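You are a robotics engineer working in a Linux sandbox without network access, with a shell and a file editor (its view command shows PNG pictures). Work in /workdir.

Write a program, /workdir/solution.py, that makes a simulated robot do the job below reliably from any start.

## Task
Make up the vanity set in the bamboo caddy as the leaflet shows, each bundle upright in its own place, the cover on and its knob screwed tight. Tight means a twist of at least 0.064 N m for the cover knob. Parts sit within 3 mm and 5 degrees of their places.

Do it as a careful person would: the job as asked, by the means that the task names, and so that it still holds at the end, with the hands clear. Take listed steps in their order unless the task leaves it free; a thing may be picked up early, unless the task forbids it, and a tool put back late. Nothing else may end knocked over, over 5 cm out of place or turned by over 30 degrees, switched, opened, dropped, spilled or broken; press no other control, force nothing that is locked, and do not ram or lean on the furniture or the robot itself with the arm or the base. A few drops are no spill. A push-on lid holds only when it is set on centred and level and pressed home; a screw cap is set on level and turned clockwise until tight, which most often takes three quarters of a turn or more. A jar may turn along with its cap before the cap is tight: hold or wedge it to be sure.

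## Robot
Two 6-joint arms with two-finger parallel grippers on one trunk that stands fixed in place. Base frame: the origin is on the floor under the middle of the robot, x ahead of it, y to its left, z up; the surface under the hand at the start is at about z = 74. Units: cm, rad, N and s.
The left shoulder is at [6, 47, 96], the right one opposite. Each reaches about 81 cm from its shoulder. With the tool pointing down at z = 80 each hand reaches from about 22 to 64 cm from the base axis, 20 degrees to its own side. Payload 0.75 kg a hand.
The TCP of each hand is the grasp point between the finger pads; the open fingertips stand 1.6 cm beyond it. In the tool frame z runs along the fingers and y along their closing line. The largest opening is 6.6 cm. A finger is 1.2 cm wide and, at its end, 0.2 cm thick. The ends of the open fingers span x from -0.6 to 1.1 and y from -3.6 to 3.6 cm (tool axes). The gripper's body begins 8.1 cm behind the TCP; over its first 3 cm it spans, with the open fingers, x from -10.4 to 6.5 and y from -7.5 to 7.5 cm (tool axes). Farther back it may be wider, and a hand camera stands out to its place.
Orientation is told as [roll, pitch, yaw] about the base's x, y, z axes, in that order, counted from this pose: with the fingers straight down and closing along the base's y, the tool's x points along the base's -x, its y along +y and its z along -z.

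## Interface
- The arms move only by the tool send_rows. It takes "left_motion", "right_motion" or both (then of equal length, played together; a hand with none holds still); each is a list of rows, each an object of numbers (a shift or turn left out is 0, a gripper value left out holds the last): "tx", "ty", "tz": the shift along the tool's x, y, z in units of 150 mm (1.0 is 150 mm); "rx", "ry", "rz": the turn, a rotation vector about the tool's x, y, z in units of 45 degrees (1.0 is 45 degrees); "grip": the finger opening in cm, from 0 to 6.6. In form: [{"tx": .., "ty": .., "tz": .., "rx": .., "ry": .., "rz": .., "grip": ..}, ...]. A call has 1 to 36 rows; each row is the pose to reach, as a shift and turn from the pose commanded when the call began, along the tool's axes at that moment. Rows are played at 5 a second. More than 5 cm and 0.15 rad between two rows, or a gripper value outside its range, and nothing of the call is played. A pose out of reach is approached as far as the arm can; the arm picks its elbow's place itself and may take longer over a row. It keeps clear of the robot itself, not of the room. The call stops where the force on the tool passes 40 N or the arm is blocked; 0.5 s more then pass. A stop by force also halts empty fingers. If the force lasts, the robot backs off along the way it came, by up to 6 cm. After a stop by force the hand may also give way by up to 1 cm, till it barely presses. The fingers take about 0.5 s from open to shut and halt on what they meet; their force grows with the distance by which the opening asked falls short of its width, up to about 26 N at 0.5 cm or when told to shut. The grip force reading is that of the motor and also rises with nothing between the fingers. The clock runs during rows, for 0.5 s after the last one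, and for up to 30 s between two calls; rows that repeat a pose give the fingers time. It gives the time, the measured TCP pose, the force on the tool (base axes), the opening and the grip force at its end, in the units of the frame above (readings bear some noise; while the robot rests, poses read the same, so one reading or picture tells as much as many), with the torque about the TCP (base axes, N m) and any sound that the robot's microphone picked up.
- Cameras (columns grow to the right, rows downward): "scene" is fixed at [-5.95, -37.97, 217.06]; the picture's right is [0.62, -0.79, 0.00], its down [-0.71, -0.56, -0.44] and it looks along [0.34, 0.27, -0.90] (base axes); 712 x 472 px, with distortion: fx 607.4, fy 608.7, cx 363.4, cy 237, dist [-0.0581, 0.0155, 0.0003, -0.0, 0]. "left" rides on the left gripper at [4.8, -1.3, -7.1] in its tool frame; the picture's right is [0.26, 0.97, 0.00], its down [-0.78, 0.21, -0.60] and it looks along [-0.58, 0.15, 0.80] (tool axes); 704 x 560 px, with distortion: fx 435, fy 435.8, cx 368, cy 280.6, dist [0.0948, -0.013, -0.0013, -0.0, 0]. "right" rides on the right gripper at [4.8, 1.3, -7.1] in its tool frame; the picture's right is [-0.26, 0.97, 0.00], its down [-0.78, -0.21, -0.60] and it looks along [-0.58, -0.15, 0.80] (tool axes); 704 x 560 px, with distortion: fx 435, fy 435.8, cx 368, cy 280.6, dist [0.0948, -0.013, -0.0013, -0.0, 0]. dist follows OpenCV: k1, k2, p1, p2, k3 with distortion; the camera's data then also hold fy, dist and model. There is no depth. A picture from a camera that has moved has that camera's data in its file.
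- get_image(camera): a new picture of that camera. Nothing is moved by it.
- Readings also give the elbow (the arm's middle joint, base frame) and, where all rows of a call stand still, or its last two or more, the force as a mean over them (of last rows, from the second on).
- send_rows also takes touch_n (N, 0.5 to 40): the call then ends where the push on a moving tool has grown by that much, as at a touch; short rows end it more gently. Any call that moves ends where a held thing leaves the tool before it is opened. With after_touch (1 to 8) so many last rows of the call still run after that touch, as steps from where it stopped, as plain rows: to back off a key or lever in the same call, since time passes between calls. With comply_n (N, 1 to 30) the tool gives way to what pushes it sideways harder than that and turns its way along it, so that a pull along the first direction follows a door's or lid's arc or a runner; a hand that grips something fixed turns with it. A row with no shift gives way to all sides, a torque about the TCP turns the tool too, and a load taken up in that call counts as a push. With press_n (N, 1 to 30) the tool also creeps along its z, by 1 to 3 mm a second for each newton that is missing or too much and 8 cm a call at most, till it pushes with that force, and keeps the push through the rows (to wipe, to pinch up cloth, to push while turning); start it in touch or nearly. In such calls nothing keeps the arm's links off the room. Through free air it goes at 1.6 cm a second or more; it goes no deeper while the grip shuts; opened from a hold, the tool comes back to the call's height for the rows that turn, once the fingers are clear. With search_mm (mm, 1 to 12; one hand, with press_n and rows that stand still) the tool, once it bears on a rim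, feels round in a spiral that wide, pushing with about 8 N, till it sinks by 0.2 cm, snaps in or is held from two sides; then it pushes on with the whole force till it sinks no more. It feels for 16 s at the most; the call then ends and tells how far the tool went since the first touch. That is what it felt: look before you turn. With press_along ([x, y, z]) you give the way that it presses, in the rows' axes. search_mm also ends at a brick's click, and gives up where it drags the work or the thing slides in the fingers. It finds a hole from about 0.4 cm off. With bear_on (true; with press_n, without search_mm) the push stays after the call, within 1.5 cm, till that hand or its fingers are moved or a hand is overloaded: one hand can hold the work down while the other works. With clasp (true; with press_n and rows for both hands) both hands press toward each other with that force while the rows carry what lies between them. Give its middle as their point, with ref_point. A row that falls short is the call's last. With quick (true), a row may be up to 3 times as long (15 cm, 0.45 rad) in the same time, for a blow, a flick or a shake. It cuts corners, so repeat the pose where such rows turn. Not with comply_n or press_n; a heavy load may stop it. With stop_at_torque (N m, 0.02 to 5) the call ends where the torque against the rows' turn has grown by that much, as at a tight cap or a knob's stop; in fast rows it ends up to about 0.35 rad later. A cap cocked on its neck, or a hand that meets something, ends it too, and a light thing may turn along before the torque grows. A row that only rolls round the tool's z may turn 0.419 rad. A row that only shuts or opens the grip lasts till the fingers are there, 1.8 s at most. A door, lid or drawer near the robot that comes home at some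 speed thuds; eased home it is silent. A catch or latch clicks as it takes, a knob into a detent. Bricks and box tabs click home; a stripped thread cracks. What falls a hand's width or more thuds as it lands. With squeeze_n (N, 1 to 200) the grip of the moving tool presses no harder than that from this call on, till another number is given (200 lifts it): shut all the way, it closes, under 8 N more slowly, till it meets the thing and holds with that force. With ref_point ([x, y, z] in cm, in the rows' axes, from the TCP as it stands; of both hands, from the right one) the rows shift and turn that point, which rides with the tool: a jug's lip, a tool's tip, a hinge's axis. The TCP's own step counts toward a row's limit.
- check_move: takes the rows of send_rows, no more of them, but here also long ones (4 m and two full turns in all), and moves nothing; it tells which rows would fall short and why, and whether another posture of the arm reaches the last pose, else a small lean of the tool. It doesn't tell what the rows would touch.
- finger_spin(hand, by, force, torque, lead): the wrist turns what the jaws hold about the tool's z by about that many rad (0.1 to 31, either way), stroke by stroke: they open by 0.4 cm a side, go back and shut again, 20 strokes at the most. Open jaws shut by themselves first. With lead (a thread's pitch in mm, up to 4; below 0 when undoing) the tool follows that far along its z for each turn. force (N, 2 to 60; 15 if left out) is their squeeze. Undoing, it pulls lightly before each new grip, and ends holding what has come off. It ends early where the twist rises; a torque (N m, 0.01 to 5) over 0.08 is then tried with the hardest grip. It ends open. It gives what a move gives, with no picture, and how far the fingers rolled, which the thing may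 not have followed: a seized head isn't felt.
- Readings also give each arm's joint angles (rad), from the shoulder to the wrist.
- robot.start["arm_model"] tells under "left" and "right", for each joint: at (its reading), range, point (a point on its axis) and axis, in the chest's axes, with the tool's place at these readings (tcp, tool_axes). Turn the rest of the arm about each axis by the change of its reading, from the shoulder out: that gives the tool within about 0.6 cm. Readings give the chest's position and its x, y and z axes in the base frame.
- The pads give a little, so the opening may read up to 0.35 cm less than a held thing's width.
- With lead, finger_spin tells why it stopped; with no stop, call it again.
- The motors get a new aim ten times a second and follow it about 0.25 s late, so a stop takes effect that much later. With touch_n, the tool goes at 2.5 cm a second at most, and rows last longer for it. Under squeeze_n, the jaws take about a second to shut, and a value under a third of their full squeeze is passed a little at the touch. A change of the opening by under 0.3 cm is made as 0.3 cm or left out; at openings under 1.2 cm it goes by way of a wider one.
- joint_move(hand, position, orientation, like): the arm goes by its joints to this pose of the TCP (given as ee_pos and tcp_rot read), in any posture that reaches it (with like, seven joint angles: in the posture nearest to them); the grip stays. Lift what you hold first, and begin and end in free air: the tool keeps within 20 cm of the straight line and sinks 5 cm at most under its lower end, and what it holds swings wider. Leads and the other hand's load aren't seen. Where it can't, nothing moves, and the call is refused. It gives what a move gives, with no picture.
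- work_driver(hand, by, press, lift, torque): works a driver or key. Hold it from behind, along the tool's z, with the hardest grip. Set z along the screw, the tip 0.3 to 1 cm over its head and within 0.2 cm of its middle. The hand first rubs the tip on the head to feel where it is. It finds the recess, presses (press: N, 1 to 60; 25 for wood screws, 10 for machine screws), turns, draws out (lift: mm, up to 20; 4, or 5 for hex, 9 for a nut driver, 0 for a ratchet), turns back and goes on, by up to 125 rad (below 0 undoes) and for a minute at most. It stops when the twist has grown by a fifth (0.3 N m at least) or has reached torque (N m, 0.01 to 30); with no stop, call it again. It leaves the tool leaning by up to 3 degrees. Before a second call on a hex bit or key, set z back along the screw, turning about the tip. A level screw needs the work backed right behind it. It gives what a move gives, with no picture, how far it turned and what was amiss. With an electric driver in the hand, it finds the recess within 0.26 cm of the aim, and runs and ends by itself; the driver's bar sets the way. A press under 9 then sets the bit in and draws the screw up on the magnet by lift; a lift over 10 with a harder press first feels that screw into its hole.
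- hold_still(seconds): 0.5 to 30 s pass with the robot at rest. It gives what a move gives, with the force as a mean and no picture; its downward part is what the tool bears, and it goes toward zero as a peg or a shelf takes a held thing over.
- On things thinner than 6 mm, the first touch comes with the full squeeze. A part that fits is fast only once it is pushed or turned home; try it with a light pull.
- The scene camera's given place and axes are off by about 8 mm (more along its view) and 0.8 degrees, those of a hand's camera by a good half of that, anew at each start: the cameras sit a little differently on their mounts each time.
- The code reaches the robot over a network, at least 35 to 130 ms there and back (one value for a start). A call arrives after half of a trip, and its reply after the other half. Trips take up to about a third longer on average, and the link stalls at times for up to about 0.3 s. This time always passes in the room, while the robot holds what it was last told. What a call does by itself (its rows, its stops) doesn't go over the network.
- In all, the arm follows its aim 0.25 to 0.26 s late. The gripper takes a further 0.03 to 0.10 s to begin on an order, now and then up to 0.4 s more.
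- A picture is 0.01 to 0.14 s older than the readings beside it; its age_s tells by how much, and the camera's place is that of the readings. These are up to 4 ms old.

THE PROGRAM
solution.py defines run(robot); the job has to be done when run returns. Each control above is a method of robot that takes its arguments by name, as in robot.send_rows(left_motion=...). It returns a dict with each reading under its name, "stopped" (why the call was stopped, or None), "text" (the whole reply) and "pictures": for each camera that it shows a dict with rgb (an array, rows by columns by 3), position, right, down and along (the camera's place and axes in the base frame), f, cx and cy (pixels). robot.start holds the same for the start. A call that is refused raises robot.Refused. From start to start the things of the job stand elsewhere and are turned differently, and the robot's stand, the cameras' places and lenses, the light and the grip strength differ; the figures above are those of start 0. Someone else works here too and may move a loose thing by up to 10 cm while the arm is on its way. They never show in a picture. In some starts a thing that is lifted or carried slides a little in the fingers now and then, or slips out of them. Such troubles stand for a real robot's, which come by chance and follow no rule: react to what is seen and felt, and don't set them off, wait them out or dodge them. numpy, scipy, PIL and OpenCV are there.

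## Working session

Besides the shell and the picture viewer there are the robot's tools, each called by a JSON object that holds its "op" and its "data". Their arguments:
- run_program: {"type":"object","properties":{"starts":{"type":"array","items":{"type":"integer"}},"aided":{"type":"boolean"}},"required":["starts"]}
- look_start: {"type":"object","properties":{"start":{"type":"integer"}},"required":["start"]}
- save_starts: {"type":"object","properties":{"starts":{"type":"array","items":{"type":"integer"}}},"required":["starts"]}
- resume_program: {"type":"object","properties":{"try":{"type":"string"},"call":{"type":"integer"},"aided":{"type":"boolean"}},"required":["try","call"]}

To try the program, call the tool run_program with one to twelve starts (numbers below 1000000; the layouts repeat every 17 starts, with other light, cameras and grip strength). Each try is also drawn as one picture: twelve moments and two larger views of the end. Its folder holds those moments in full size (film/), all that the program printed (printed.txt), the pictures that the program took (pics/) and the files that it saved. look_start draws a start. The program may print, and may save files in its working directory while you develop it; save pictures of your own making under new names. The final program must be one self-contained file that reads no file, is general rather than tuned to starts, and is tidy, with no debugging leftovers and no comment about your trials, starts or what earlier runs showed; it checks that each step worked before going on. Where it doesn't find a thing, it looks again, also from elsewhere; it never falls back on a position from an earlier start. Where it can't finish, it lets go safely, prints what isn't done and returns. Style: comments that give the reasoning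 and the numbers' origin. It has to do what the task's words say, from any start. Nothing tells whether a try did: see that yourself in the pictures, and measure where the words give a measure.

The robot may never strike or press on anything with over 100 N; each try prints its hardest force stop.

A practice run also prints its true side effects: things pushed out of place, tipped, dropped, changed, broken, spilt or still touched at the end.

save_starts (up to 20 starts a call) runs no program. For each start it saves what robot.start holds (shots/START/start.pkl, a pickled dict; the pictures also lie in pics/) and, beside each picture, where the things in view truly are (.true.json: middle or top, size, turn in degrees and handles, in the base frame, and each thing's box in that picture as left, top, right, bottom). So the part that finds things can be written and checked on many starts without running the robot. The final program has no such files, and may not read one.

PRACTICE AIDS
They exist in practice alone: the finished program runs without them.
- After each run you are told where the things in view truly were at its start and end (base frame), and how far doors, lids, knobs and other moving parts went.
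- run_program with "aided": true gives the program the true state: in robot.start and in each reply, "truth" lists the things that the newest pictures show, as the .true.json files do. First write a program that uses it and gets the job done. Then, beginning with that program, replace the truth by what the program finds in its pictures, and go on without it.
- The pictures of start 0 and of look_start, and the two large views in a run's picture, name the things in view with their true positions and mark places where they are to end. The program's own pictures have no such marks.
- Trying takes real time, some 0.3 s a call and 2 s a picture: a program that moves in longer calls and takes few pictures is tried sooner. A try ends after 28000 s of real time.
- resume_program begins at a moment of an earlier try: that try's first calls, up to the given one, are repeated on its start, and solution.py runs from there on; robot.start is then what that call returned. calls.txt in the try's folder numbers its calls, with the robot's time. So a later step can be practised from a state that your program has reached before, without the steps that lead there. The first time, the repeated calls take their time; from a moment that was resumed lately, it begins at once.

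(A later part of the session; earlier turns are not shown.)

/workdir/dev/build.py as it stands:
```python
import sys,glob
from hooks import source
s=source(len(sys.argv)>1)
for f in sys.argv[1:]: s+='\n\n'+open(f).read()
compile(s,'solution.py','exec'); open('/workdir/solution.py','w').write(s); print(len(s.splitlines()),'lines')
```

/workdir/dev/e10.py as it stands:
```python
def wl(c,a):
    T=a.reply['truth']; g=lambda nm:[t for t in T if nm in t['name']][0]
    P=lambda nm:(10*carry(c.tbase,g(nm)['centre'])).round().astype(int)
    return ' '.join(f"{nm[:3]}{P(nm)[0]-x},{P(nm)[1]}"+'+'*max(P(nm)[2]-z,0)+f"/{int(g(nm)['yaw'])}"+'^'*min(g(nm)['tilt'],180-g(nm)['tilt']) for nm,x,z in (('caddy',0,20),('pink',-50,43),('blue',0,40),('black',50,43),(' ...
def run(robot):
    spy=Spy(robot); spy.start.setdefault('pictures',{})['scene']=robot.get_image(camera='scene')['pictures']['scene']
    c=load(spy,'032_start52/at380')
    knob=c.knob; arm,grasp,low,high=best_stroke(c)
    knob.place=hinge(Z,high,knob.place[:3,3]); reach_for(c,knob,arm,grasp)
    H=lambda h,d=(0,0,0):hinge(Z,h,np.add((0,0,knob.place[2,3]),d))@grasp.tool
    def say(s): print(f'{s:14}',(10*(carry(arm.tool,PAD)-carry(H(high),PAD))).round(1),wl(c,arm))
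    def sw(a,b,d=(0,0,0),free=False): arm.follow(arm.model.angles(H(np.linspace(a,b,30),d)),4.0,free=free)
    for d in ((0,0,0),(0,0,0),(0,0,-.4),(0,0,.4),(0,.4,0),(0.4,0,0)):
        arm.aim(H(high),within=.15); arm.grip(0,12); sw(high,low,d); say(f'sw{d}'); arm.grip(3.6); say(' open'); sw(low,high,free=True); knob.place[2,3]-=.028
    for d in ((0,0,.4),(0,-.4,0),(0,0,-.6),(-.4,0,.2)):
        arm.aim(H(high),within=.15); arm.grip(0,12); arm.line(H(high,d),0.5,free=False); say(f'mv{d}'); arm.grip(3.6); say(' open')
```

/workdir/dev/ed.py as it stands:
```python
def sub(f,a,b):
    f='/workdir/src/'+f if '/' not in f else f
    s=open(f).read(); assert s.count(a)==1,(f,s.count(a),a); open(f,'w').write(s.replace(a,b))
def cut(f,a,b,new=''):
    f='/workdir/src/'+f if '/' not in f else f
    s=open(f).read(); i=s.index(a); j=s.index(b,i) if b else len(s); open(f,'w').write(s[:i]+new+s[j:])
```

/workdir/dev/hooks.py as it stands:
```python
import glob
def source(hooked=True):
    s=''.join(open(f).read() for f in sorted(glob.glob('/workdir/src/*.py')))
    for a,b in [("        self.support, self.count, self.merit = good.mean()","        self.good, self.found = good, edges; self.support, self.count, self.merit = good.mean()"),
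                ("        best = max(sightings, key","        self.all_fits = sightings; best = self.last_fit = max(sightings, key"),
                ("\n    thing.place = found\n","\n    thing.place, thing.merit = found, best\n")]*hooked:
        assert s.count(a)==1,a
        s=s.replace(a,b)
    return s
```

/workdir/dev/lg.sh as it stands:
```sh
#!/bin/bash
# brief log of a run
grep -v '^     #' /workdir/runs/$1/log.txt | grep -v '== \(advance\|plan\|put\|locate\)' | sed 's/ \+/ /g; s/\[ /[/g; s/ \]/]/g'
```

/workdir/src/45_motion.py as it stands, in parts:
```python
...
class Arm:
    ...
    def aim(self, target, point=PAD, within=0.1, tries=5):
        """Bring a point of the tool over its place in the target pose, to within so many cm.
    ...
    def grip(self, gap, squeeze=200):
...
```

```bash
cd /workdir; dev/lg.sh 039_start52 | cut -c1-175
```

```text
== screw_knob #380 t710
== best_stroke #380 t710
 -> left lean 30 span 100
v001 #383 knob ok0 B0.8 T174/0.91 d0.02/0 [0.05 -0.08 10.91] tilt(-0.0,0.2) yaw -79.7 | true [0.01 -0.1 10.9] tilt 0 yaw 195
v002 #385 knob ok0 B0.8 T183/0.85 d0.06/0 [0.05 -0.03 10.94] tilt(-0.2,0.4) yaw -79.5 | true [0.01 -0.1 10.9] tilt 0 yaw 195
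WALK #397 cad0 z76.9 pin -4,-2/35^ blu -4,-0/110 bla -2,0/-54 cover (81.7, 1)
WALK #425 cad0 z76.9 pin -5,-2/35 blu -4,-0/110 bla -3,-1/-54 cover (81.5, 0)
v003 #513 knob ok0 B0.7 T179/0.83 d0.04/0 [0.02 -0.03 10.35] tilt(0.2,0.3) yaw -79.6 | true [0.01 -0.1 10.4] tilt 0 yaw 33
 -> tight False
== inspect #513 t1021
v004 #518 pink ok2 B0.7 T101/0.75 B0.6 T151/0.58 d0.51/0 [-5.44 -0.19 4.37] tilt(-0.1,0.0) yaw 15.1 | true [-5.41 -0.17 4.3] tilt 0 yaw 130
v005 #518 pad s ok0 B0.7 T62/0.95 B0.6 T93/0.55 d0.25/0 [-0.29 0.01 3.95] tilt(-1.1,-0.4) yaw 0.2 | true [-0.3 -0.03 4.] tilt 180 yaw 205
v006 #518 black ok2 B0.7 T146/0.33 B0.6 T41/0.71 d0.15/0 [4.88 0.01 4.32] tilt(-0.5,-0.4) yaw -14.8 | true [4.84 -0.09 4.3] tilt 0 yaw 42
 -> left 4.7 w5.8 29u 30u stop [-6. -10. 2.9] tilt(0.0,0.0) yaw -0.0
== take cover #518 t1033
v007 #521 cover ok0 B0.3 T109/0.98 S0.55 d0.10/0 [-0.07 -0.01 5.99] tilt(1.1,-0.2) yaw -0.7 | true [0.01 -0.1 6.1] tilt 0 yaw 179
v008 #523 cover ok0 B0.3 T116/0.96 S0.55 d0.04/1 [-0.06 0.02 6.02] tilt(0.8,-0.2) yaw -1.5 | true [0.01 -0.1 6.1] tilt 0 yaw 179
WALK #528 cad0 z76.9 pin -4,0/34 blu -4,-1/110 bla -2,-1/-54 cover (87.0, 1)
 -> left 3.9 w5.8 29u 30u stop [-6. -10. 2.9] tilt(0.0,0.0) yaw -0.0
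== set_down cover #528 t1057
v009 #532 cover ok1 B0.7 T166/0.56 B0.5 T61/0.85 S0.67 S0.49 d0.19/1 [-5.86 -10.11 5.21] tilt(-0.9,0.5) yaw 0.8 | true [-5.88 -10.07 5.2] tilt 1 yaw 180
v010 #536 cover ok0 B0.8 T162/0.57 B0.5 T62/0.82 S0.70 S0.47 d0.01/0 [-5.92 -9.91 2.93] tilt(-0.2,0.0) yaw -0.0 | true [-6. -9.88 2.9] tilt 0 yaw 180
== seen_at_rest cover #538 t1075
v011 #540 cover ok0 B0.8 T204/0.57 B0.6 T115/0.86 S0.76 S0.83 d0.06/0 [-5.93 -9.95 2.86] tilt(0.0,0.3) yaw 0.2 | true [-6. -9.88 2.9] tilt 0 yaw 180
 -> left 0.5 w3.7 20u 20u goal
== take pink bundle #540 t1075
v012 #543 pink ok1 B0.7 T84/0.54 d0.21/0 [-5.42 0.02 4.38] tilt(-0.2,0.1) yaw 15.1 | true [-5.43 0.03 4.3] tilt 0 yaw 130
v013 #545 pink ok0 B0.7 T75/0.69 d0.06/0 [-5.36 0.01 4.4] tilt(-0.2,0.1) yaw 15.1 | true [-5.43 0.03 4.3] tilt 0 yaw 130
 -> left 0.3 w3.7 20u 20u goal
== insert_bundle pink bundle #554 t1102
v014 #558 pink ok1 B0.8 T216/0.65 B0.7 T80/0.65 d0.15/1 [-4.81 0.1 12.45] tilt(-0.7,1.0) yaw 14.9 | true [-4.85 0.19 12.4] tilt 0 yaw 130
v015 #562 pink ok0 B0.8 T163/0.66 B0.6 T79/0.75 d0.09/0 [-4.96 -0.07 8.59] tilt(-0.2,-0.1) yaw 14.9 | true [-5.01 -0.12 8.4] tilt 1 yaw 130
v016 #567 pink ok0 B0.8 T93/0.59 B0.6 T80/0.78 d0.04/1 [-4.96 -0.04 4.71] tilt(0.6,-0.5) yaw 14.9 | true [-5.02 -0.03 4.6] tilt 2 yaw 130
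== seen_at_rest pink bundle #569 t1121
v017 #571 pink ok1 B0.8 T123/0.58 B0.6 T85/0.76 d0.09/0 [-5.03 -0.05 4.42] tilt(0.1,-0.3) yaw 15.1 | true [-5.02 -0.03 4.3] tilt 0 yaw 130
== seen_at_rest pink bundle #572 t1125
v018 #574 pink ok0 B0.8 T130/0.62 B0.7 T85/0.44 d0.02/0 [-5.02 -0.07 4.43] tilt(0.1,-0.1) yaw 15.2 | true [-5.02 -0.03 4.3] tilt 0 yaw 130
 -> left 3.4 w3.7 31d 30d goal
== take pad stack #574 t1125
v019 #578 pad s ok0 B0.9 T64/0.95 d0.12/0 [-0.31 -0.1 3.94] tilt(-1.2,-0.1) yaw -0.1 | true [-0.39 -0.14 4.] tilt 180 yaw 206
v020 #580 pad s ok0 B0.9 T62/0.94 d0.03/0 [-0.29 -0.11 3.94] tilt(-1.5,0.0) yaw -0.4 | true [-0.39 -0.14 4.] tilt 180 yaw 206
WALK #584 cad0 z76.9 pin -0,-0/34 blu -2,-0/110 bla -2,-1/-54 cover (78.3, 0)
 -> left 1.8 w3.7 31d 30d goal
== insert_bundle pad stack #585 t1155
v021 #589 pad s ok2 B0.7 T154/0.64 B0.8 T126/0.76 d0.13/2 [-0.15 0.08 12.11] tilt(2.0,-0.1) yaw 0.4 | true [-0.11 0.09 11.9] tilt 178 yaw 206
v022 #593 pad s ok2 B0.7 T151/0.71 B0.7 T104/0.87 d0.05/1 [-0.02 -0.09 7.98] tilt(0.0,0.3) yaw 0.6 | true [0.1 0.01 8.1] tilt 180 yaw 206
v023 #596 pad s ok2 B0.7 T52/0.79 B0.6 T54/0.63 d0.09/2 [0.04 -0.2 4.26] tilt(-2.0,0.5) yaw 0.5 | true [-0.07 -0.31 4.2] tilt 179 yaw 205
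== seen_at_rest pad stack #601 t1181
v024 #603 pad s ok2 B0.7 T62/0.79 B0.9 T47/0.70 d0.09/2 [-0.02 0.03 3.98] tilt(-1.9,-0.2) yaw -0.1 | true [-0.1 -0.01 4.] tilt 180 yaw 204
== seen_at_rest pad stack #604 t1185
v025 #606 pad s ok0 B0.7 T79/0.81 B0.9 T71/0.93 d0.05/1 [-0.05 0.01 3.95] tilt(-1.1,-0.1) yaw -0.0 | true [-0.1 -0.01 4.] tilt 180 yaw 204
== inspect #606 t1185
v026 #612 pink ok0 B0.8 T157/0.62 B0.7 T120/0.58 d0.04/0 [-5. -0.1 4.46] tilt(0.3,-0.1) yaw 15.0 | true [-5.02 -0.03 4.3] tilt 0 yaw 130
v027 #612 pad s ok2 B0.8 T85/0.85 B0.7 T63/0.95 d0.06/0 [-0.01 -0.02 3.93] tilt(-0.9,-0.0) yaw 0.0 | true [-0.1 -0.01 4.] tilt 180 yaw 204
v028 #612 black ok0 B0.8 T93/0.72 B0.7 T156/0.61 d0.09/0 [4.81 -0.05 4.33] tilt(-0.4,-0.5) yaw -14.8 | true [4.84 -0.09 4.3] tilt 0 yaw 42
 -> left 1.3 w5.8 30u 30u goal
== take cover #612 t1201
v029 #615 cover ok0 B0.7 T111/0.77 S0.79 d0.01/0 [-5.93 -9.96 2.84] tilt(0.2,0.5) yaw -0.1 | true [-6. -9.88 2.9] tilt 0 yaw 180
v030 #617 cover ok0 B0.7 T117/0.64 S0.65 d0.05/0 [-5.93 -9.97 2.8] tilt(0.3,0.4) yaw -0.5 | true [-6. -9.88 2.9] tilt 0 yaw 180
 -> left 0.9 w5.8 30u 30u goal
== seat_cover cover #622 t1223
v031 #626 cover ok2 B0.6 T61/0.93 B0.3 T165/0.79 S0.47 S0.67 d0.11/0 [-0.21 -0.07 12.28] tilt(-0.3,0.2) yaw 0.3 | true [-0.2 -0.02 12.3] tilt 0 yaw 180
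v032 #630 cover ok1 B0.6 T158/0.61 B0.2 T61/0.93 S0.76 S0.47 d0.01/0 [0.03 0.13 8.07] tilt(0.2,-0.3) yaw 0.1 | true [-0.01 0.1 8.] tilt 1 yaw 180
WALK #638 cad0 z76.9 pin -1,-1/34 blu -1,-0/109 bla -3,-2/-54 cover (81.5, 0)
v033 #640 cover ok1 B0.6 T152/0.59 B0.2 T62/0.92 S0.79 S0.49 d0.02/1 [-0.16 -0.04 6.1] tilt(0.2,0.1) yaw -0.3 | true [-0.1 -0.01 6.1] tilt 0 yaw 179
WALK #641 cad0 z76.9 pin -0,-0/34 blu 0,0/108 bla -2,-2/-54 cover (81.5, 0)
== seen_at_rest cover #643 t1254
v034 #645 cover ok1 B0.6 T197/0.56 B0.3 T113/0.97 S0.81 S0.64 d0.08/0 [-0.09 0.01 6.1] tilt(0.2,0.1) yaw -0.1 | true [-0.1 -0.01 6.1] tilt 0 yaw 179
== screw_knob #645 t1254
== best_stroke #645 t1254
 -> left lean 30 span 100
v035 #648 knob ok0 B0.6 T168/0.90 d0.03/0 [-0.06 -0. 10.39] tilt(-0.1,0.3) yaw -79.9 | true [-0.1 -0.01 10.4] tilt 0 yaw 33
v036 #650 knob ok0 B0.8 T185/0.85 d0.01/0 [-0.06 -0. 10.39] tilt(-0.3,0.5) yaw -79.9 | true [-0.1 -0.01 10.4] tilt 0 yaw 33
WALK #683 cad0 z76.9 pin -0,-0/34 blu -1,-0/108 bla -3,-1/-54 cover (81.5, 0)
v037 #694 knob ok0 B0.6 T174/0.90 d0.03/0 [-0.06 0.01 10.32] tilt(-0.2,0.5) yaw -80.0 | true [-0.1 -0.01 10.3] tilt 0 yaw 195
 -> tight True
== inspect #694 t1350
v038 #699 pink ok2 B0.7 T99/0.42 B0.6 T132/0.42 d0.08/0 [-5.07 -0.08 4.43] tilt(0.2,-0.1) yaw 15.0 | true [-5.12 -0.04 4.3] tilt 0 yaw 130
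v039 #699 pad s ok0 B0.7 T92/0.67 B0.6 T79/0.75 d0.08/1 [-0.08 0.03 3.92] tilt(-0.5,-0.3) yaw 0.2 | true [-0.1 -0.01 4.] tilt 180 yaw 205
v040 #699 black ok0 B0.7 T106/0.51 B0.6 T153/0.41 d0.03/0 [4.8 -0.03 4.3] tilt(-0.5,-0.5) yaw -14.8 | true [4.74 -0.11 4.3] tilt 0 yaw 42
!! The vanity set is made up.
!! ['pin -0,-0/34', 'blu 0,0/109', 'bla -2,-1/-54']
!! calls 700 robot 1367s real 1337s cpu 24 {'send_rows': 1263, 'get_image': 52}
```

```bash
cd /workdir; f(){ sed 's/ \+/ /g; s/\[ /[/g; s/ \]/]/g; s/ q2 [0-9.]*//; s/the torque grew.*//' | cut -c1-150; }; grep -E '#3(8[7-9]|9[0-9]) ' runs/039_start52/log.txt | f;  awk '/#650/{f=1} f' runs/039_start52/log.txt | grep -E 'n(1[0-9]|2[0-9]) .*gap 2' | f
```

```text
 #387 l n9 lag[-3 8 -16 -3 14 1] F[-5. 5. 1.] M0.05 gap 4.60 [0.15 -0.02 11.39] 
 #388 l n5 lag[-3 31 -19 -2 9 4] F[4. -4. -2.] M0.02 gap 4.60 [0.07 -0.07 11.23] 
 #389 l n3 lag[-2 31 -19 -7 16 13] F[-0. 1. 0.] M-0.01 gap 2.74 [-0.05 -0.17 11.16] 
 #390 l n2 lag[-2 31 -19 -7 16 13] F[-2. 1. 0.] M0.0 gap 2.74 [-0.05 -0.17 11.16] 
 #391 l n21 lag[-4 5 -5 10 9 -12] F[-4. 3. 0.] M0.01 gap 2.70 [-0.16 -0.02 11.2] 
 #392 l n1 lag[-2 10 -10 1 10 -2] F[-4. 4. -0.] M0.04 gap 2.70 [-0.17 -0.04 11.2] 
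 #393 l n3 lag[-2 10 -12 1 9 -2] F[-1. -0. 1.] M-0.04 gap 3.61 [-0.14 0.02 11.27] 
 #394 l n20 lag[8 8 -16 -7 12 16] F[-4. 6. 0.] M-0.04 gap 3.61 [0.06 0.03 11.4] 
 #395 l n3 lag[8 9 -21 -4 15 10] F[-2. 3. 0.] M0.05 gap 2.74 [0.05 0.12 11.52] 
 #396 l n2 lag[8 9 -21 -4 15 10] F[-2. 3. 1.] M0.05 gap 2.74 [0.05 0.12 11.52] 
 #397 l n21 lag[-6 6 -13 5 13 -14] F[-4. 3. 1.] M0.08 gap 2.74 [0.07 -0.07 11.41] 
WALK #397 cad0 z76.9 pin -4,-2/35^ blu -4,-0/110 bla -2,0/-54 cover (81.7, 1)
 #398 l n1 lag[-2 12 -18 3 17 -2] F[-6. 5. 0.] M0.05 gap 2.70 [0.05 -0.07 11.43] 
 #399 l n3 lag[-2 14 -18 1 5 -2] F[0. -1. -0.] M0.01 gap 3.61 [0.16 0.13 11.37] 
 #657 l n21 lag[-5 7 -9 8 11 -8] F[-7. 4. -0.] M0.1 gap 2.66 [-0.11 -0.02 10.65] 
 #663 l n21 lag[-5 9 -15 2 11 -15] F[-7. 4. -0.] M0.21 gap 2.62 [0.05 0. 10.75] 
 #670 l n21 lag[0 0 0 0 0 0] F[-3. 4. -1.] M-0.14 gap 2.62 [-0.15 -0.05 10.92] stopped in row 4 (left hand): 
 #677 l n16 lag[-3 27 -18 2 4 -8] F[4. -5. 0.] M0.04 gap 2.66 [0.02 0.09 10.66] 
 #685 l n21 lag[0 0 0 0 0 0] F[-3. 5. 0.] M-0.09 gap 2.62 [-0.08 -0.25 10.79] stopped in row 4 (left hand): 
 #691 l n16 lag[0 0 0 0 0 0] F[-4. 5. -0.] M-0.19 gap 2.62 [-0.06 -0.2 10.79] stopped in row 6 (left hand): 
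```

```bash
cd /workdir; PYTHONPATH=dev python3 - <<'EOF'
from ed import *
cut('dev/e10.py',"    for d in ((0,0,0),(0,0,0)",None,'''    arm.aim(H(high),within=.15); arm.grip(0,7); sw(high,low,(0,0,-.2)); say('first'); arm.grip(3.6); sw(low,high,free=True)
    for z in (-.25,-.25,-.25,.2,.2):
        d=(0,0,z); arm.aim(H(high),within=.15); arm.grip(0,7); say('grip'); sw(high,low,d); say(f' sw{z}'); sw(low,high,(0,0,-.2)); say(' back '+str([t['yaw'] for t in arm.reply['truth'] if 'knob' in t['name']])); arm.grip(3.6)
''')
sub('dev/e10.py',"('clear',0,66)","('clear',0,66),('knob',0,109)")
EOF
python3 dev/build.py dev/aid.py dev/e10.py
```

```text
2432 lines
```

{"op": "resume_program", "data": {"try": "032_start52", "call": 380, "aided": true}}

```text
start 52: the program ran to its end; ended at 817 s after 43 calls; force stops 0; side effects: none; picture: runs/040_start52/film.png
truly, at the start (base frame, cm): divider middle [54.2, -13.2, 78.5], turned -96.0 degrees; divider middle [53.5, -19.1, 78.5], turned -96.0 degrees; pink swab bundle middle [44.3, 18.2, 78.6], turned 120.0 degrees; blue banded pad stack middle [74.1, 18.7, 75.8], turned 85.0 degrees; black swab bundle middle [37.9, 10.5, 78.6], turned -63.0 degrees; clear cover middle [65.0, -7.1, 78.3], turned 89.0 degrees; cover knob middle [39.9, -15.6, 76.2], turned 145.0 degrees; bamboo caddy middle [50.9, 2.3, 76.9], turned -96.0 degrees; vanity set kitting board middle [51.9, 2.2, 75.2], turned -96.0 degrees
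truly, at the end (base frame, cm): divider middle [50.5, -0.2, 78.8], turned -97.0 degrees; divider middle [51.1, 4.8, 78.8], turned -96.0 degrees; pink swab bundle middle [51.3, 7.3, 79.2], turned 31.0 degrees; blue banded pad stack middle [51.1, 2.2, 78.9], turned 109.0 degrees; black swab bundle middle [50.4, -2.8, 79.2], turned -56.0 degrees; clear cover middle [50.8, 2.4, 81.5], turned 84.0 degrees; cover knob middle [50.8, 2.4, 85.8], turned 20.0 degrees; bamboo caddy middle [50.8, 2.3, 76.9], turned -97.0 degrees; vanity set kitting board middle [51.9, 2.2, 75.2], turned -96.0 degrees; vanity set leaflet middle [85.4, -8.9, 87.3], turned -100.0 degrees
first          [-1.8 -0.2 -2.6] cad-1,0/-97 pin0,0/31 blu1,2/109 bla1,0/-55 cle-1,0/83 kno-2,0/8
grip           [-0.4  0.3  0.2] cad-1,0/-97 pin0,-1/31 blu1,2/109 bla1,0/-55 cle-1,-1/83 kno-1,-1/8
 sw-0.25       [ 1.2  0.3 -0.1] cad0,0/-97 pin0,0/31 blu1,2/109 bla1,0/-56 cle0,0/83 kno0,0/-91
 back [10.0]   [-1.2  1.2 -0.2] cad0,0/-96 pin0,0/31 blu1,2/109 bla1,0/-55 cle-1,0/84 kno-1,0/10
grip           [-0.8  1.1 -0.9] cad0,0/-96 pin0,-1/31 blu1,2/109 bla1,0/-55 cle0,-1/84 kno0,-1/10
 sw-0.25       [ 0.   0.2 -0.9] cad-1,0/-97 pin0,-1/31 blu1,2/109 bla1,0/-55 cle-1,0/83 kno-1,0/-88
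 back [12.0]   [-1.1  0.9 -1.1] cad-1,0/-96 pin0,-1/31 blu1,2/109 bla1,0/-55 cle-1,0/84 kno-1,0/12
grip           [ 0.1  1.3 -2.3] cad0,0/-96 pin0,-1/31 blu1,2/109 bla1,0/-55 cle0,0/84 kno0,0/12
 sw-0.25       [ 0.   0.5 -1.1] cad0,0/-97 pin0,-1/31 blu1,2/109 bla1,0/-55 cle-1,0/83 kno-1,0/-84
 back [17.0]   [-0.7 -0.4 -1.7] cad-1,0/-97 pin0,-1/31 blu1,2/109 bla1,0/-55 cle-1,-1/83 kno-1,-1/17
grip           [ 0.3  0.2 -1.1] cad0,0/-96 pin0,-1/31 blu1,2/109 bla1,0/-56 cle0,0/84 kno0,0/17
 sw0.2         [-2.1  0.5  1.4] cad0,0/-97 pin0,-1/31 blu1,2/108 bla1,0/-56 cle-1,0++/83^ kno-2,0++/-82^
 back [17.0]   [-0.1 -0.5 -2. ] cad0,0/-97 pin0,-1/31 blu1,2/109 bla1,0/-56 cle-1,0/84 kno-1,0/17
grip           [0.4 2.8 3.3] cad0,0/-96 pin0,-1/31 blu1,2/109 bla1,0/-55 cle1,0/84 kno1,0/17
 sw0.2         [ 0.9 -0.4  2.6] cad0,-1/-97 pin0,-1/31 blu1,2/109 bla1,0/-56 cle-1,-1/83 kno-1,-1/-81
 back [19.0]   [-0.6  1.6  2.1] cad0,-1/-97 pin0,-1/31 blu1,2/109 bla1,0/-56 cle-1,-1/84 kno-1,-1/19
```

```bash
cd /workdir && ls && ls dev src && wc -l src/*.py && ls runs | tail -15
```

```text
dev
pics
runs
shots
solution.py
src
start0
dev:
aid.py
armdata.pkl
b.py
base0.py
board.pkl
build.py
cmp.py
e1.py
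e10.py
e11.py
e2.py
e3.py
e4.py
e5.py
e6.py
e7.py
e8.py
e9.py
ed.py
f2.sh
fake.py
fingers.pkl
fingers2.pkl
fit_arm.py
fit_board.py
fit_fingers.py
fit_things.py
force.py
geo0.py
hooks.py
kin0.py
lagfit.py
lg.sh
lib.py
lint.py
models.py
mont.py
plan_test.py
rp.py
sh.py
show_board.py
trace.py
walk.py

src:
10_geometry.py
20_shapes.py
25_things.py
30_vision.py
35_search.py
40_arm.py
45_motion.py
50_room.py
55_cell.py
60_survey.py
62_seek.py
70_plan.py
80_skills.py
90_job.py
   118 src/10_geometry.py
   125 src/20_shapes.py
   127 src/25_things.py
   268 src/30_vision.py
   167 src/35_search.py
   167 src/40_arm.py
   143 src/45_motion.py
    94 src/50_room.py
   232 src/55_cell.py
    95 src/60_survey.py
   165 src/62_seek.py
   210 src/70_plan.py
   330 src/80_skills.py
   122 src/90_job.py
  2363 total
030_start42
030_start46
030_start48
032_start40
032_start46
032_start52
032_start53
033_start52
034_start52
035_start52
036_start52
037_start52
038_start52
039_start52
040_start52
```

```bash
cd /workdir && cat src/90_job.py && cat dev/trace.py | head -80
```

```text
# ---------------------------------------------------------------------------
# The job.
# ---------------------------------------------------------------------------

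ANY_SPOT = {"away": np.zeros(3), "clearance": 0}


def in_place(cell, thing):
    """Whether a part is done. The limits keep the measuring error within the 3 mm and 5 degrees allowed."""
    if thing.place is None or thing.holder:
        return False
    if thing is cell.knob:
        return cell.tight
    # Dividers and cover are held by their fit. The bundles stand free, and get less leeway while they can be reached.
    limit = 0.3 if thing.kind != "bundle" else 0.25 if cell.covered else 0.2
    return length(thing.place[:3, 3] - thing.goal[:3, 3]) < limit and abs(thing.place[2, 2]) > np.cos(0.06)


def next_move(cell, thing):
    """The part to move next, its move and the detour asked of it: the part that is due, or one in its way."""
    detour = {}
    if cell.covered and thing not in (cell.cover, cell.knob):
        thing, detour = cell.cover, ANY_SPOT
    move = plan(cell, thing, **detour)
    if not detour and (move is None or move.cost > 5 * STOP_COST):
        for other in cell.besides(thing):
            if length(other.place[:3, 3] - thing.place[:3, 3]) > 20 or in_place(cell, other) or other.bearer:
                continue
            freed = plan(cell, thing, without=other)
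            if freed and (move is None or freed.cost + 2 * STOP_COST < move.cost):
                aside = plan(cell, other, away=thing.place[:3, 3])
                if aside:
                    return other, aside, {"away": thing.place[:3, 3]}
    if move is None:
        thing.lose()
        raise Trouble(f"no arm can move the {thing.name} as needed")
    return thing, move, detour


def undone(cell):
    """The parts that are not in place, in the leaflet's order."""
    return [thing for thing in cell.things if not in_place(cell, thing)]


def shift_part(cell, thing):
    """Take a part, or one that is in its way, and put it in its place or at a stop on the way there."""
    thing, move, detour = next_move(cell, thing)
    cell.inspected &= thing in (cell.cover, cell.knob) and not cell.tight
    take(cell, thing, move)
    # It may sit in the hand otherwise than planned, so where it goes is chosen anew.
    move = plan(cell, thing, **detour)
    if move is None:
        raise Trouble(f"the {thing.name} cannot be set down as it is held")
    put(cell, thing, move)


def advance(cell):
    """Do the next step, as it follows from what is known of the table."""
    knob, cover = cell.knob, cell.cover
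    if knob.bearer and cover.place is not None:
        knob.place = cover.place @ knob.held
    due, lost = (undone(cell) + [knob])[0], [thing for thing in cell.things if thing.place is None]
    if not cell.surveyed:
        survey(cell)
    elif lost:
        seek(cell, lost[0])
    elif not knob.bearer and on_stud(knob, knob.place):
        screw_knob(cell)
    elif due in (cover, knob) and not cell.inspected:
        inspect(cell)  # a jolt can shift the bundles, even while the knob is screwed on
    elif due is knob and knob.bearer:
        screw_knob(cell)
    else:
        shift_part(cell, due)


def free_hand(cell, arm):
    """Set down what a hand still holds, on a free spot or else where it is, and draw the hand back."""
    thing = arm.load
    if thing:
        with suppress(Trouble):
            feel(thing)
            move = plan(cell, thing, **ANY_SPOT)
            if move:
                return put(cell, thing, move)
    if arm.load:
        with suppress(Trouble):  # the touch ends it
            feel(thing)
            drop = carry(thing.now(), thing.skin())[:, 2].min() - TABLE_TOP
            arm.line(raised(arm.tool, -drop), 0.5, free=False, touch_n=6)
        thing.lose()
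    if arm.model and arm.tool[2, 3] < 14:
        with suppress(Trouble):
            arm.grip(min(arm.gap + 1.5, OPEN))
            arm.line(arm.tool @ pose((0, 0, -HOVER)), 1.0)


def recover(cell):
    cell.inspected = False
    for arm in cell.arms:
        free_hand(cell, arm)


def run(robot):
    cell, troubles = Cell(robot), []
    # The job takes 13 to 20 steps. It is given up when the same trouble keeps coming back.
    for _ in range(70):
        try:
            advance(cell)
        except Trouble as trouble:
            print(trouble)
            troubles.append(str(trouble))
            recover(cell)
        if (cell.inspected and not undone(cell)) or any(troubles.count(trouble) > 5 for trouble in troubles):
            break
    for arm in sorted(cell.arms, key=lambda arm: arm is not cell.lookout):
        with suppress(Trouble):
            cell.park(arm)
    names = ", ".join(thing.name for thing in undone(cell))
    print(f"Not done: {names}." if names else "The vanity set is made up.")
RESUME='032_start52/at380'; MAXREC=3; SCREW=True; R=[0]
def traced():
    G=globals(); k=[0]; fit0=Cell.fit; send0=Arm.send; print0=print
    def fit(c,t,vs,spread):
        P=t.now(); H=t.held; ok=fit0(c,t,vs,spread); f=c.last_fit; k[0]+=1; nm=f'v{k[0]:03d}'; c.shots=[]
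        for i,v in enumerate(vs): overlay(v,[v.board,f.fits[i]],nm+'ab'[i]); keep(c,v,nm); c.shots[-1]['things'][t.name]=P; c.shots[-1].update(H=H,prior=spread,name=t.name)
        pickle.dump(c.shots,open(nm+'.pk','wb'))
        log(f'{nm} #{c.robot.n} {t.name[:5]} {"ok" if ok else "MISS"}{c.all_fits.index(f)}',*[f'B{v.board.support:.1f} T{g.count}/{g.support:.2f}' for v,g in zip(vs,f.fits)],*['S%.2f'%s for s in f.studs],f'd{length(f.twist[:3]):.2f}/{57*length(f.twist[3:]):.0f} {show(t.now())} |',true_of(c,t) if c.robot.truth else '')
        return ok
    def send(a,commands,*b,**kw):
        try: send0(a,commands,*b,**kw)
        finally:
            r=a.reply; log(f"     #{a.robot.n} {a.side[0]} n{len(commands)} q2 {a.q[2]:.2f} lag{((a.q-a.command)*1000).round().astype(int)} F{np.array(r[a.side+'_force']).round()} M{r[a.side+'_wrist_torque'][2]} gap {a.gap:.2f}",'' if not a.model else show(a.load.now()) if a.load else carry(a.tool,PAD),r['stopped'] or '')
            walk(a)
    Cell.fit=fit; Arm.send=send
    def wrap(name,after=None):
        f=G[name]
        def g(c,*a,**kw):
            t=a[0] if a and isinstance(a[0],Thing) else None
            if name=='recover':
                R[0]+=1
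                if R[0]>MAXREC: raise KeyboardInterrupt
            if name=='advance' and c.surveyed: save(c,f'at{c.robot.n}')
            if name=='screw_knob' and not SCREW: raise KeyboardInterrupt
            log('==',name,t.name if t else '',f'#{c.robot.n} t{c.robot.last["time"]:.0f}'); r=f(c,*a,**kw)
            if after: log('  ->',after(c,t,r,*a))
            return r
        G[name]=g
    def desc(c,t,m,*a):
        if m is None: return 'NONE'
        return f'{m.arm.side} {m.cost:.1f} w{m.grasp.width} '+' '.join(f"{np.degrees(np.arccos(-P[2,2])):.0f}{'u' if P[2,0]>0 else 'd'}" for P in (m.start@m.grasp.tool,m.end@m.grasp.tool))+(' goal' if m.final else ' stop '+show(m.end))
    def loc(c,t,r,_,views,*a):
        if not r or t.last is not None or t is c.cover:
            c.shots=[]; [keep(c,v,'seek') for v in views]; pickle.dump(c.shots,open(f'seek{c.robot.n}.pk','wb')); c.shots=[]
        return f'{t.merit:.2f} '+(show(t.place) if r else 'LOST')
    for n in ('advance','take','put','seen_at_rest','recover','seek','insert_divider','insert_bundle','seat_cover','start_knob','set_down','inspect'): wrap(n)
    wrap('plan',desc); wrap('locate',loc); wrap('screw_knob',lambda c,*a:f'tight {c.tight}')
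    wrap('best_stroke',lambda c,t,r:f'{r[0].side} lean {np.degrees(np.arccos(-r[1].tool[2,2])):.0f} span {np.degrees(r[3]-r[2]):.0f}')
    def say(*a): log('!!',*a); print0(*a)
    G['print']=say
CELL=[None]; WALK={}
def walk(a):
    c=CELL[0]; T=a.reply.get('truth') or []
    g=lambda nm:([t for t in T if nm in t['name']]+[None])[0]
    cad=g('caddy')
    if not cad or not hasattr(c,'tbase'): return
    out=[]; moved=False
    for t,nm in zip(c.bundles,('pink','blue','black')):
        u=g(nm)
        if not u: continue
        p=10*(carry(c.tbase,u['centre'])-carry(c.tbase,cad['centre'])-t.goal[:3,3])[:2]; tilt=min(u['tilt'],180-u['tilt'])
        if length(p)>9 or t.holder: WALK.pop(nm,None); continue
        o=WALK.setdefault(nm,(p,u['yaw']))
        if length(p-o[0])>1.3 or abs(u['yaw']-o[1])>2 or tilt>cad['tilt']+0.5: moved=True; WALK[nm]=(p,u['yaw'])
        out.append(f"{nm[:3]} {p[0]:.0f},{p[1]:.0f}/{u['yaw']:.0f}"+'^'*int(min(tilt,5)))
    if moved or cad['tilt']>0.5: log(f'WALK #{a.robot.n} cad{cad["tilt"]} z{cad["centre"][2]}',*out,'cover',g('clear') and (g('clear')['centre'][2],g('clear')['tilt']))
    WALK['last']=out
run0=run
def run(robot):
    global Cell
    traced(); t0=time.time(); Cell0=Cell; spy=Spy(robot)
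    if RESUME: spy.start.setdefault('pictures',{})['scene']=robot.get_image(camera='scene')['pictures']['scene']
    c=load(spy,RESUME) if RESUME else Cell(spy); c.shots=[]; Cell=lambda r:c; CELL[0]=c
    T=robot.start.get('truth')
    if T and not RESUME: cad=[t for t in T if 'caddy' in t['name']][0]; c.tbase=inverse(hinge(Z,np.radians(cad['yaw']),[*cad['centre'][:2],74.9]))
    try: run0(spy)
    except KeyboardInterrupt: print("ABORT")
    print(WALK.get('last'))
    print(f'calls {spy.n} robot {spy.last["time"]:.0f}s real {time.time()-t0:.0f}s cpu {time.process_time():.0f}',{k:round(v) for k,v in spy.T.items()})
```

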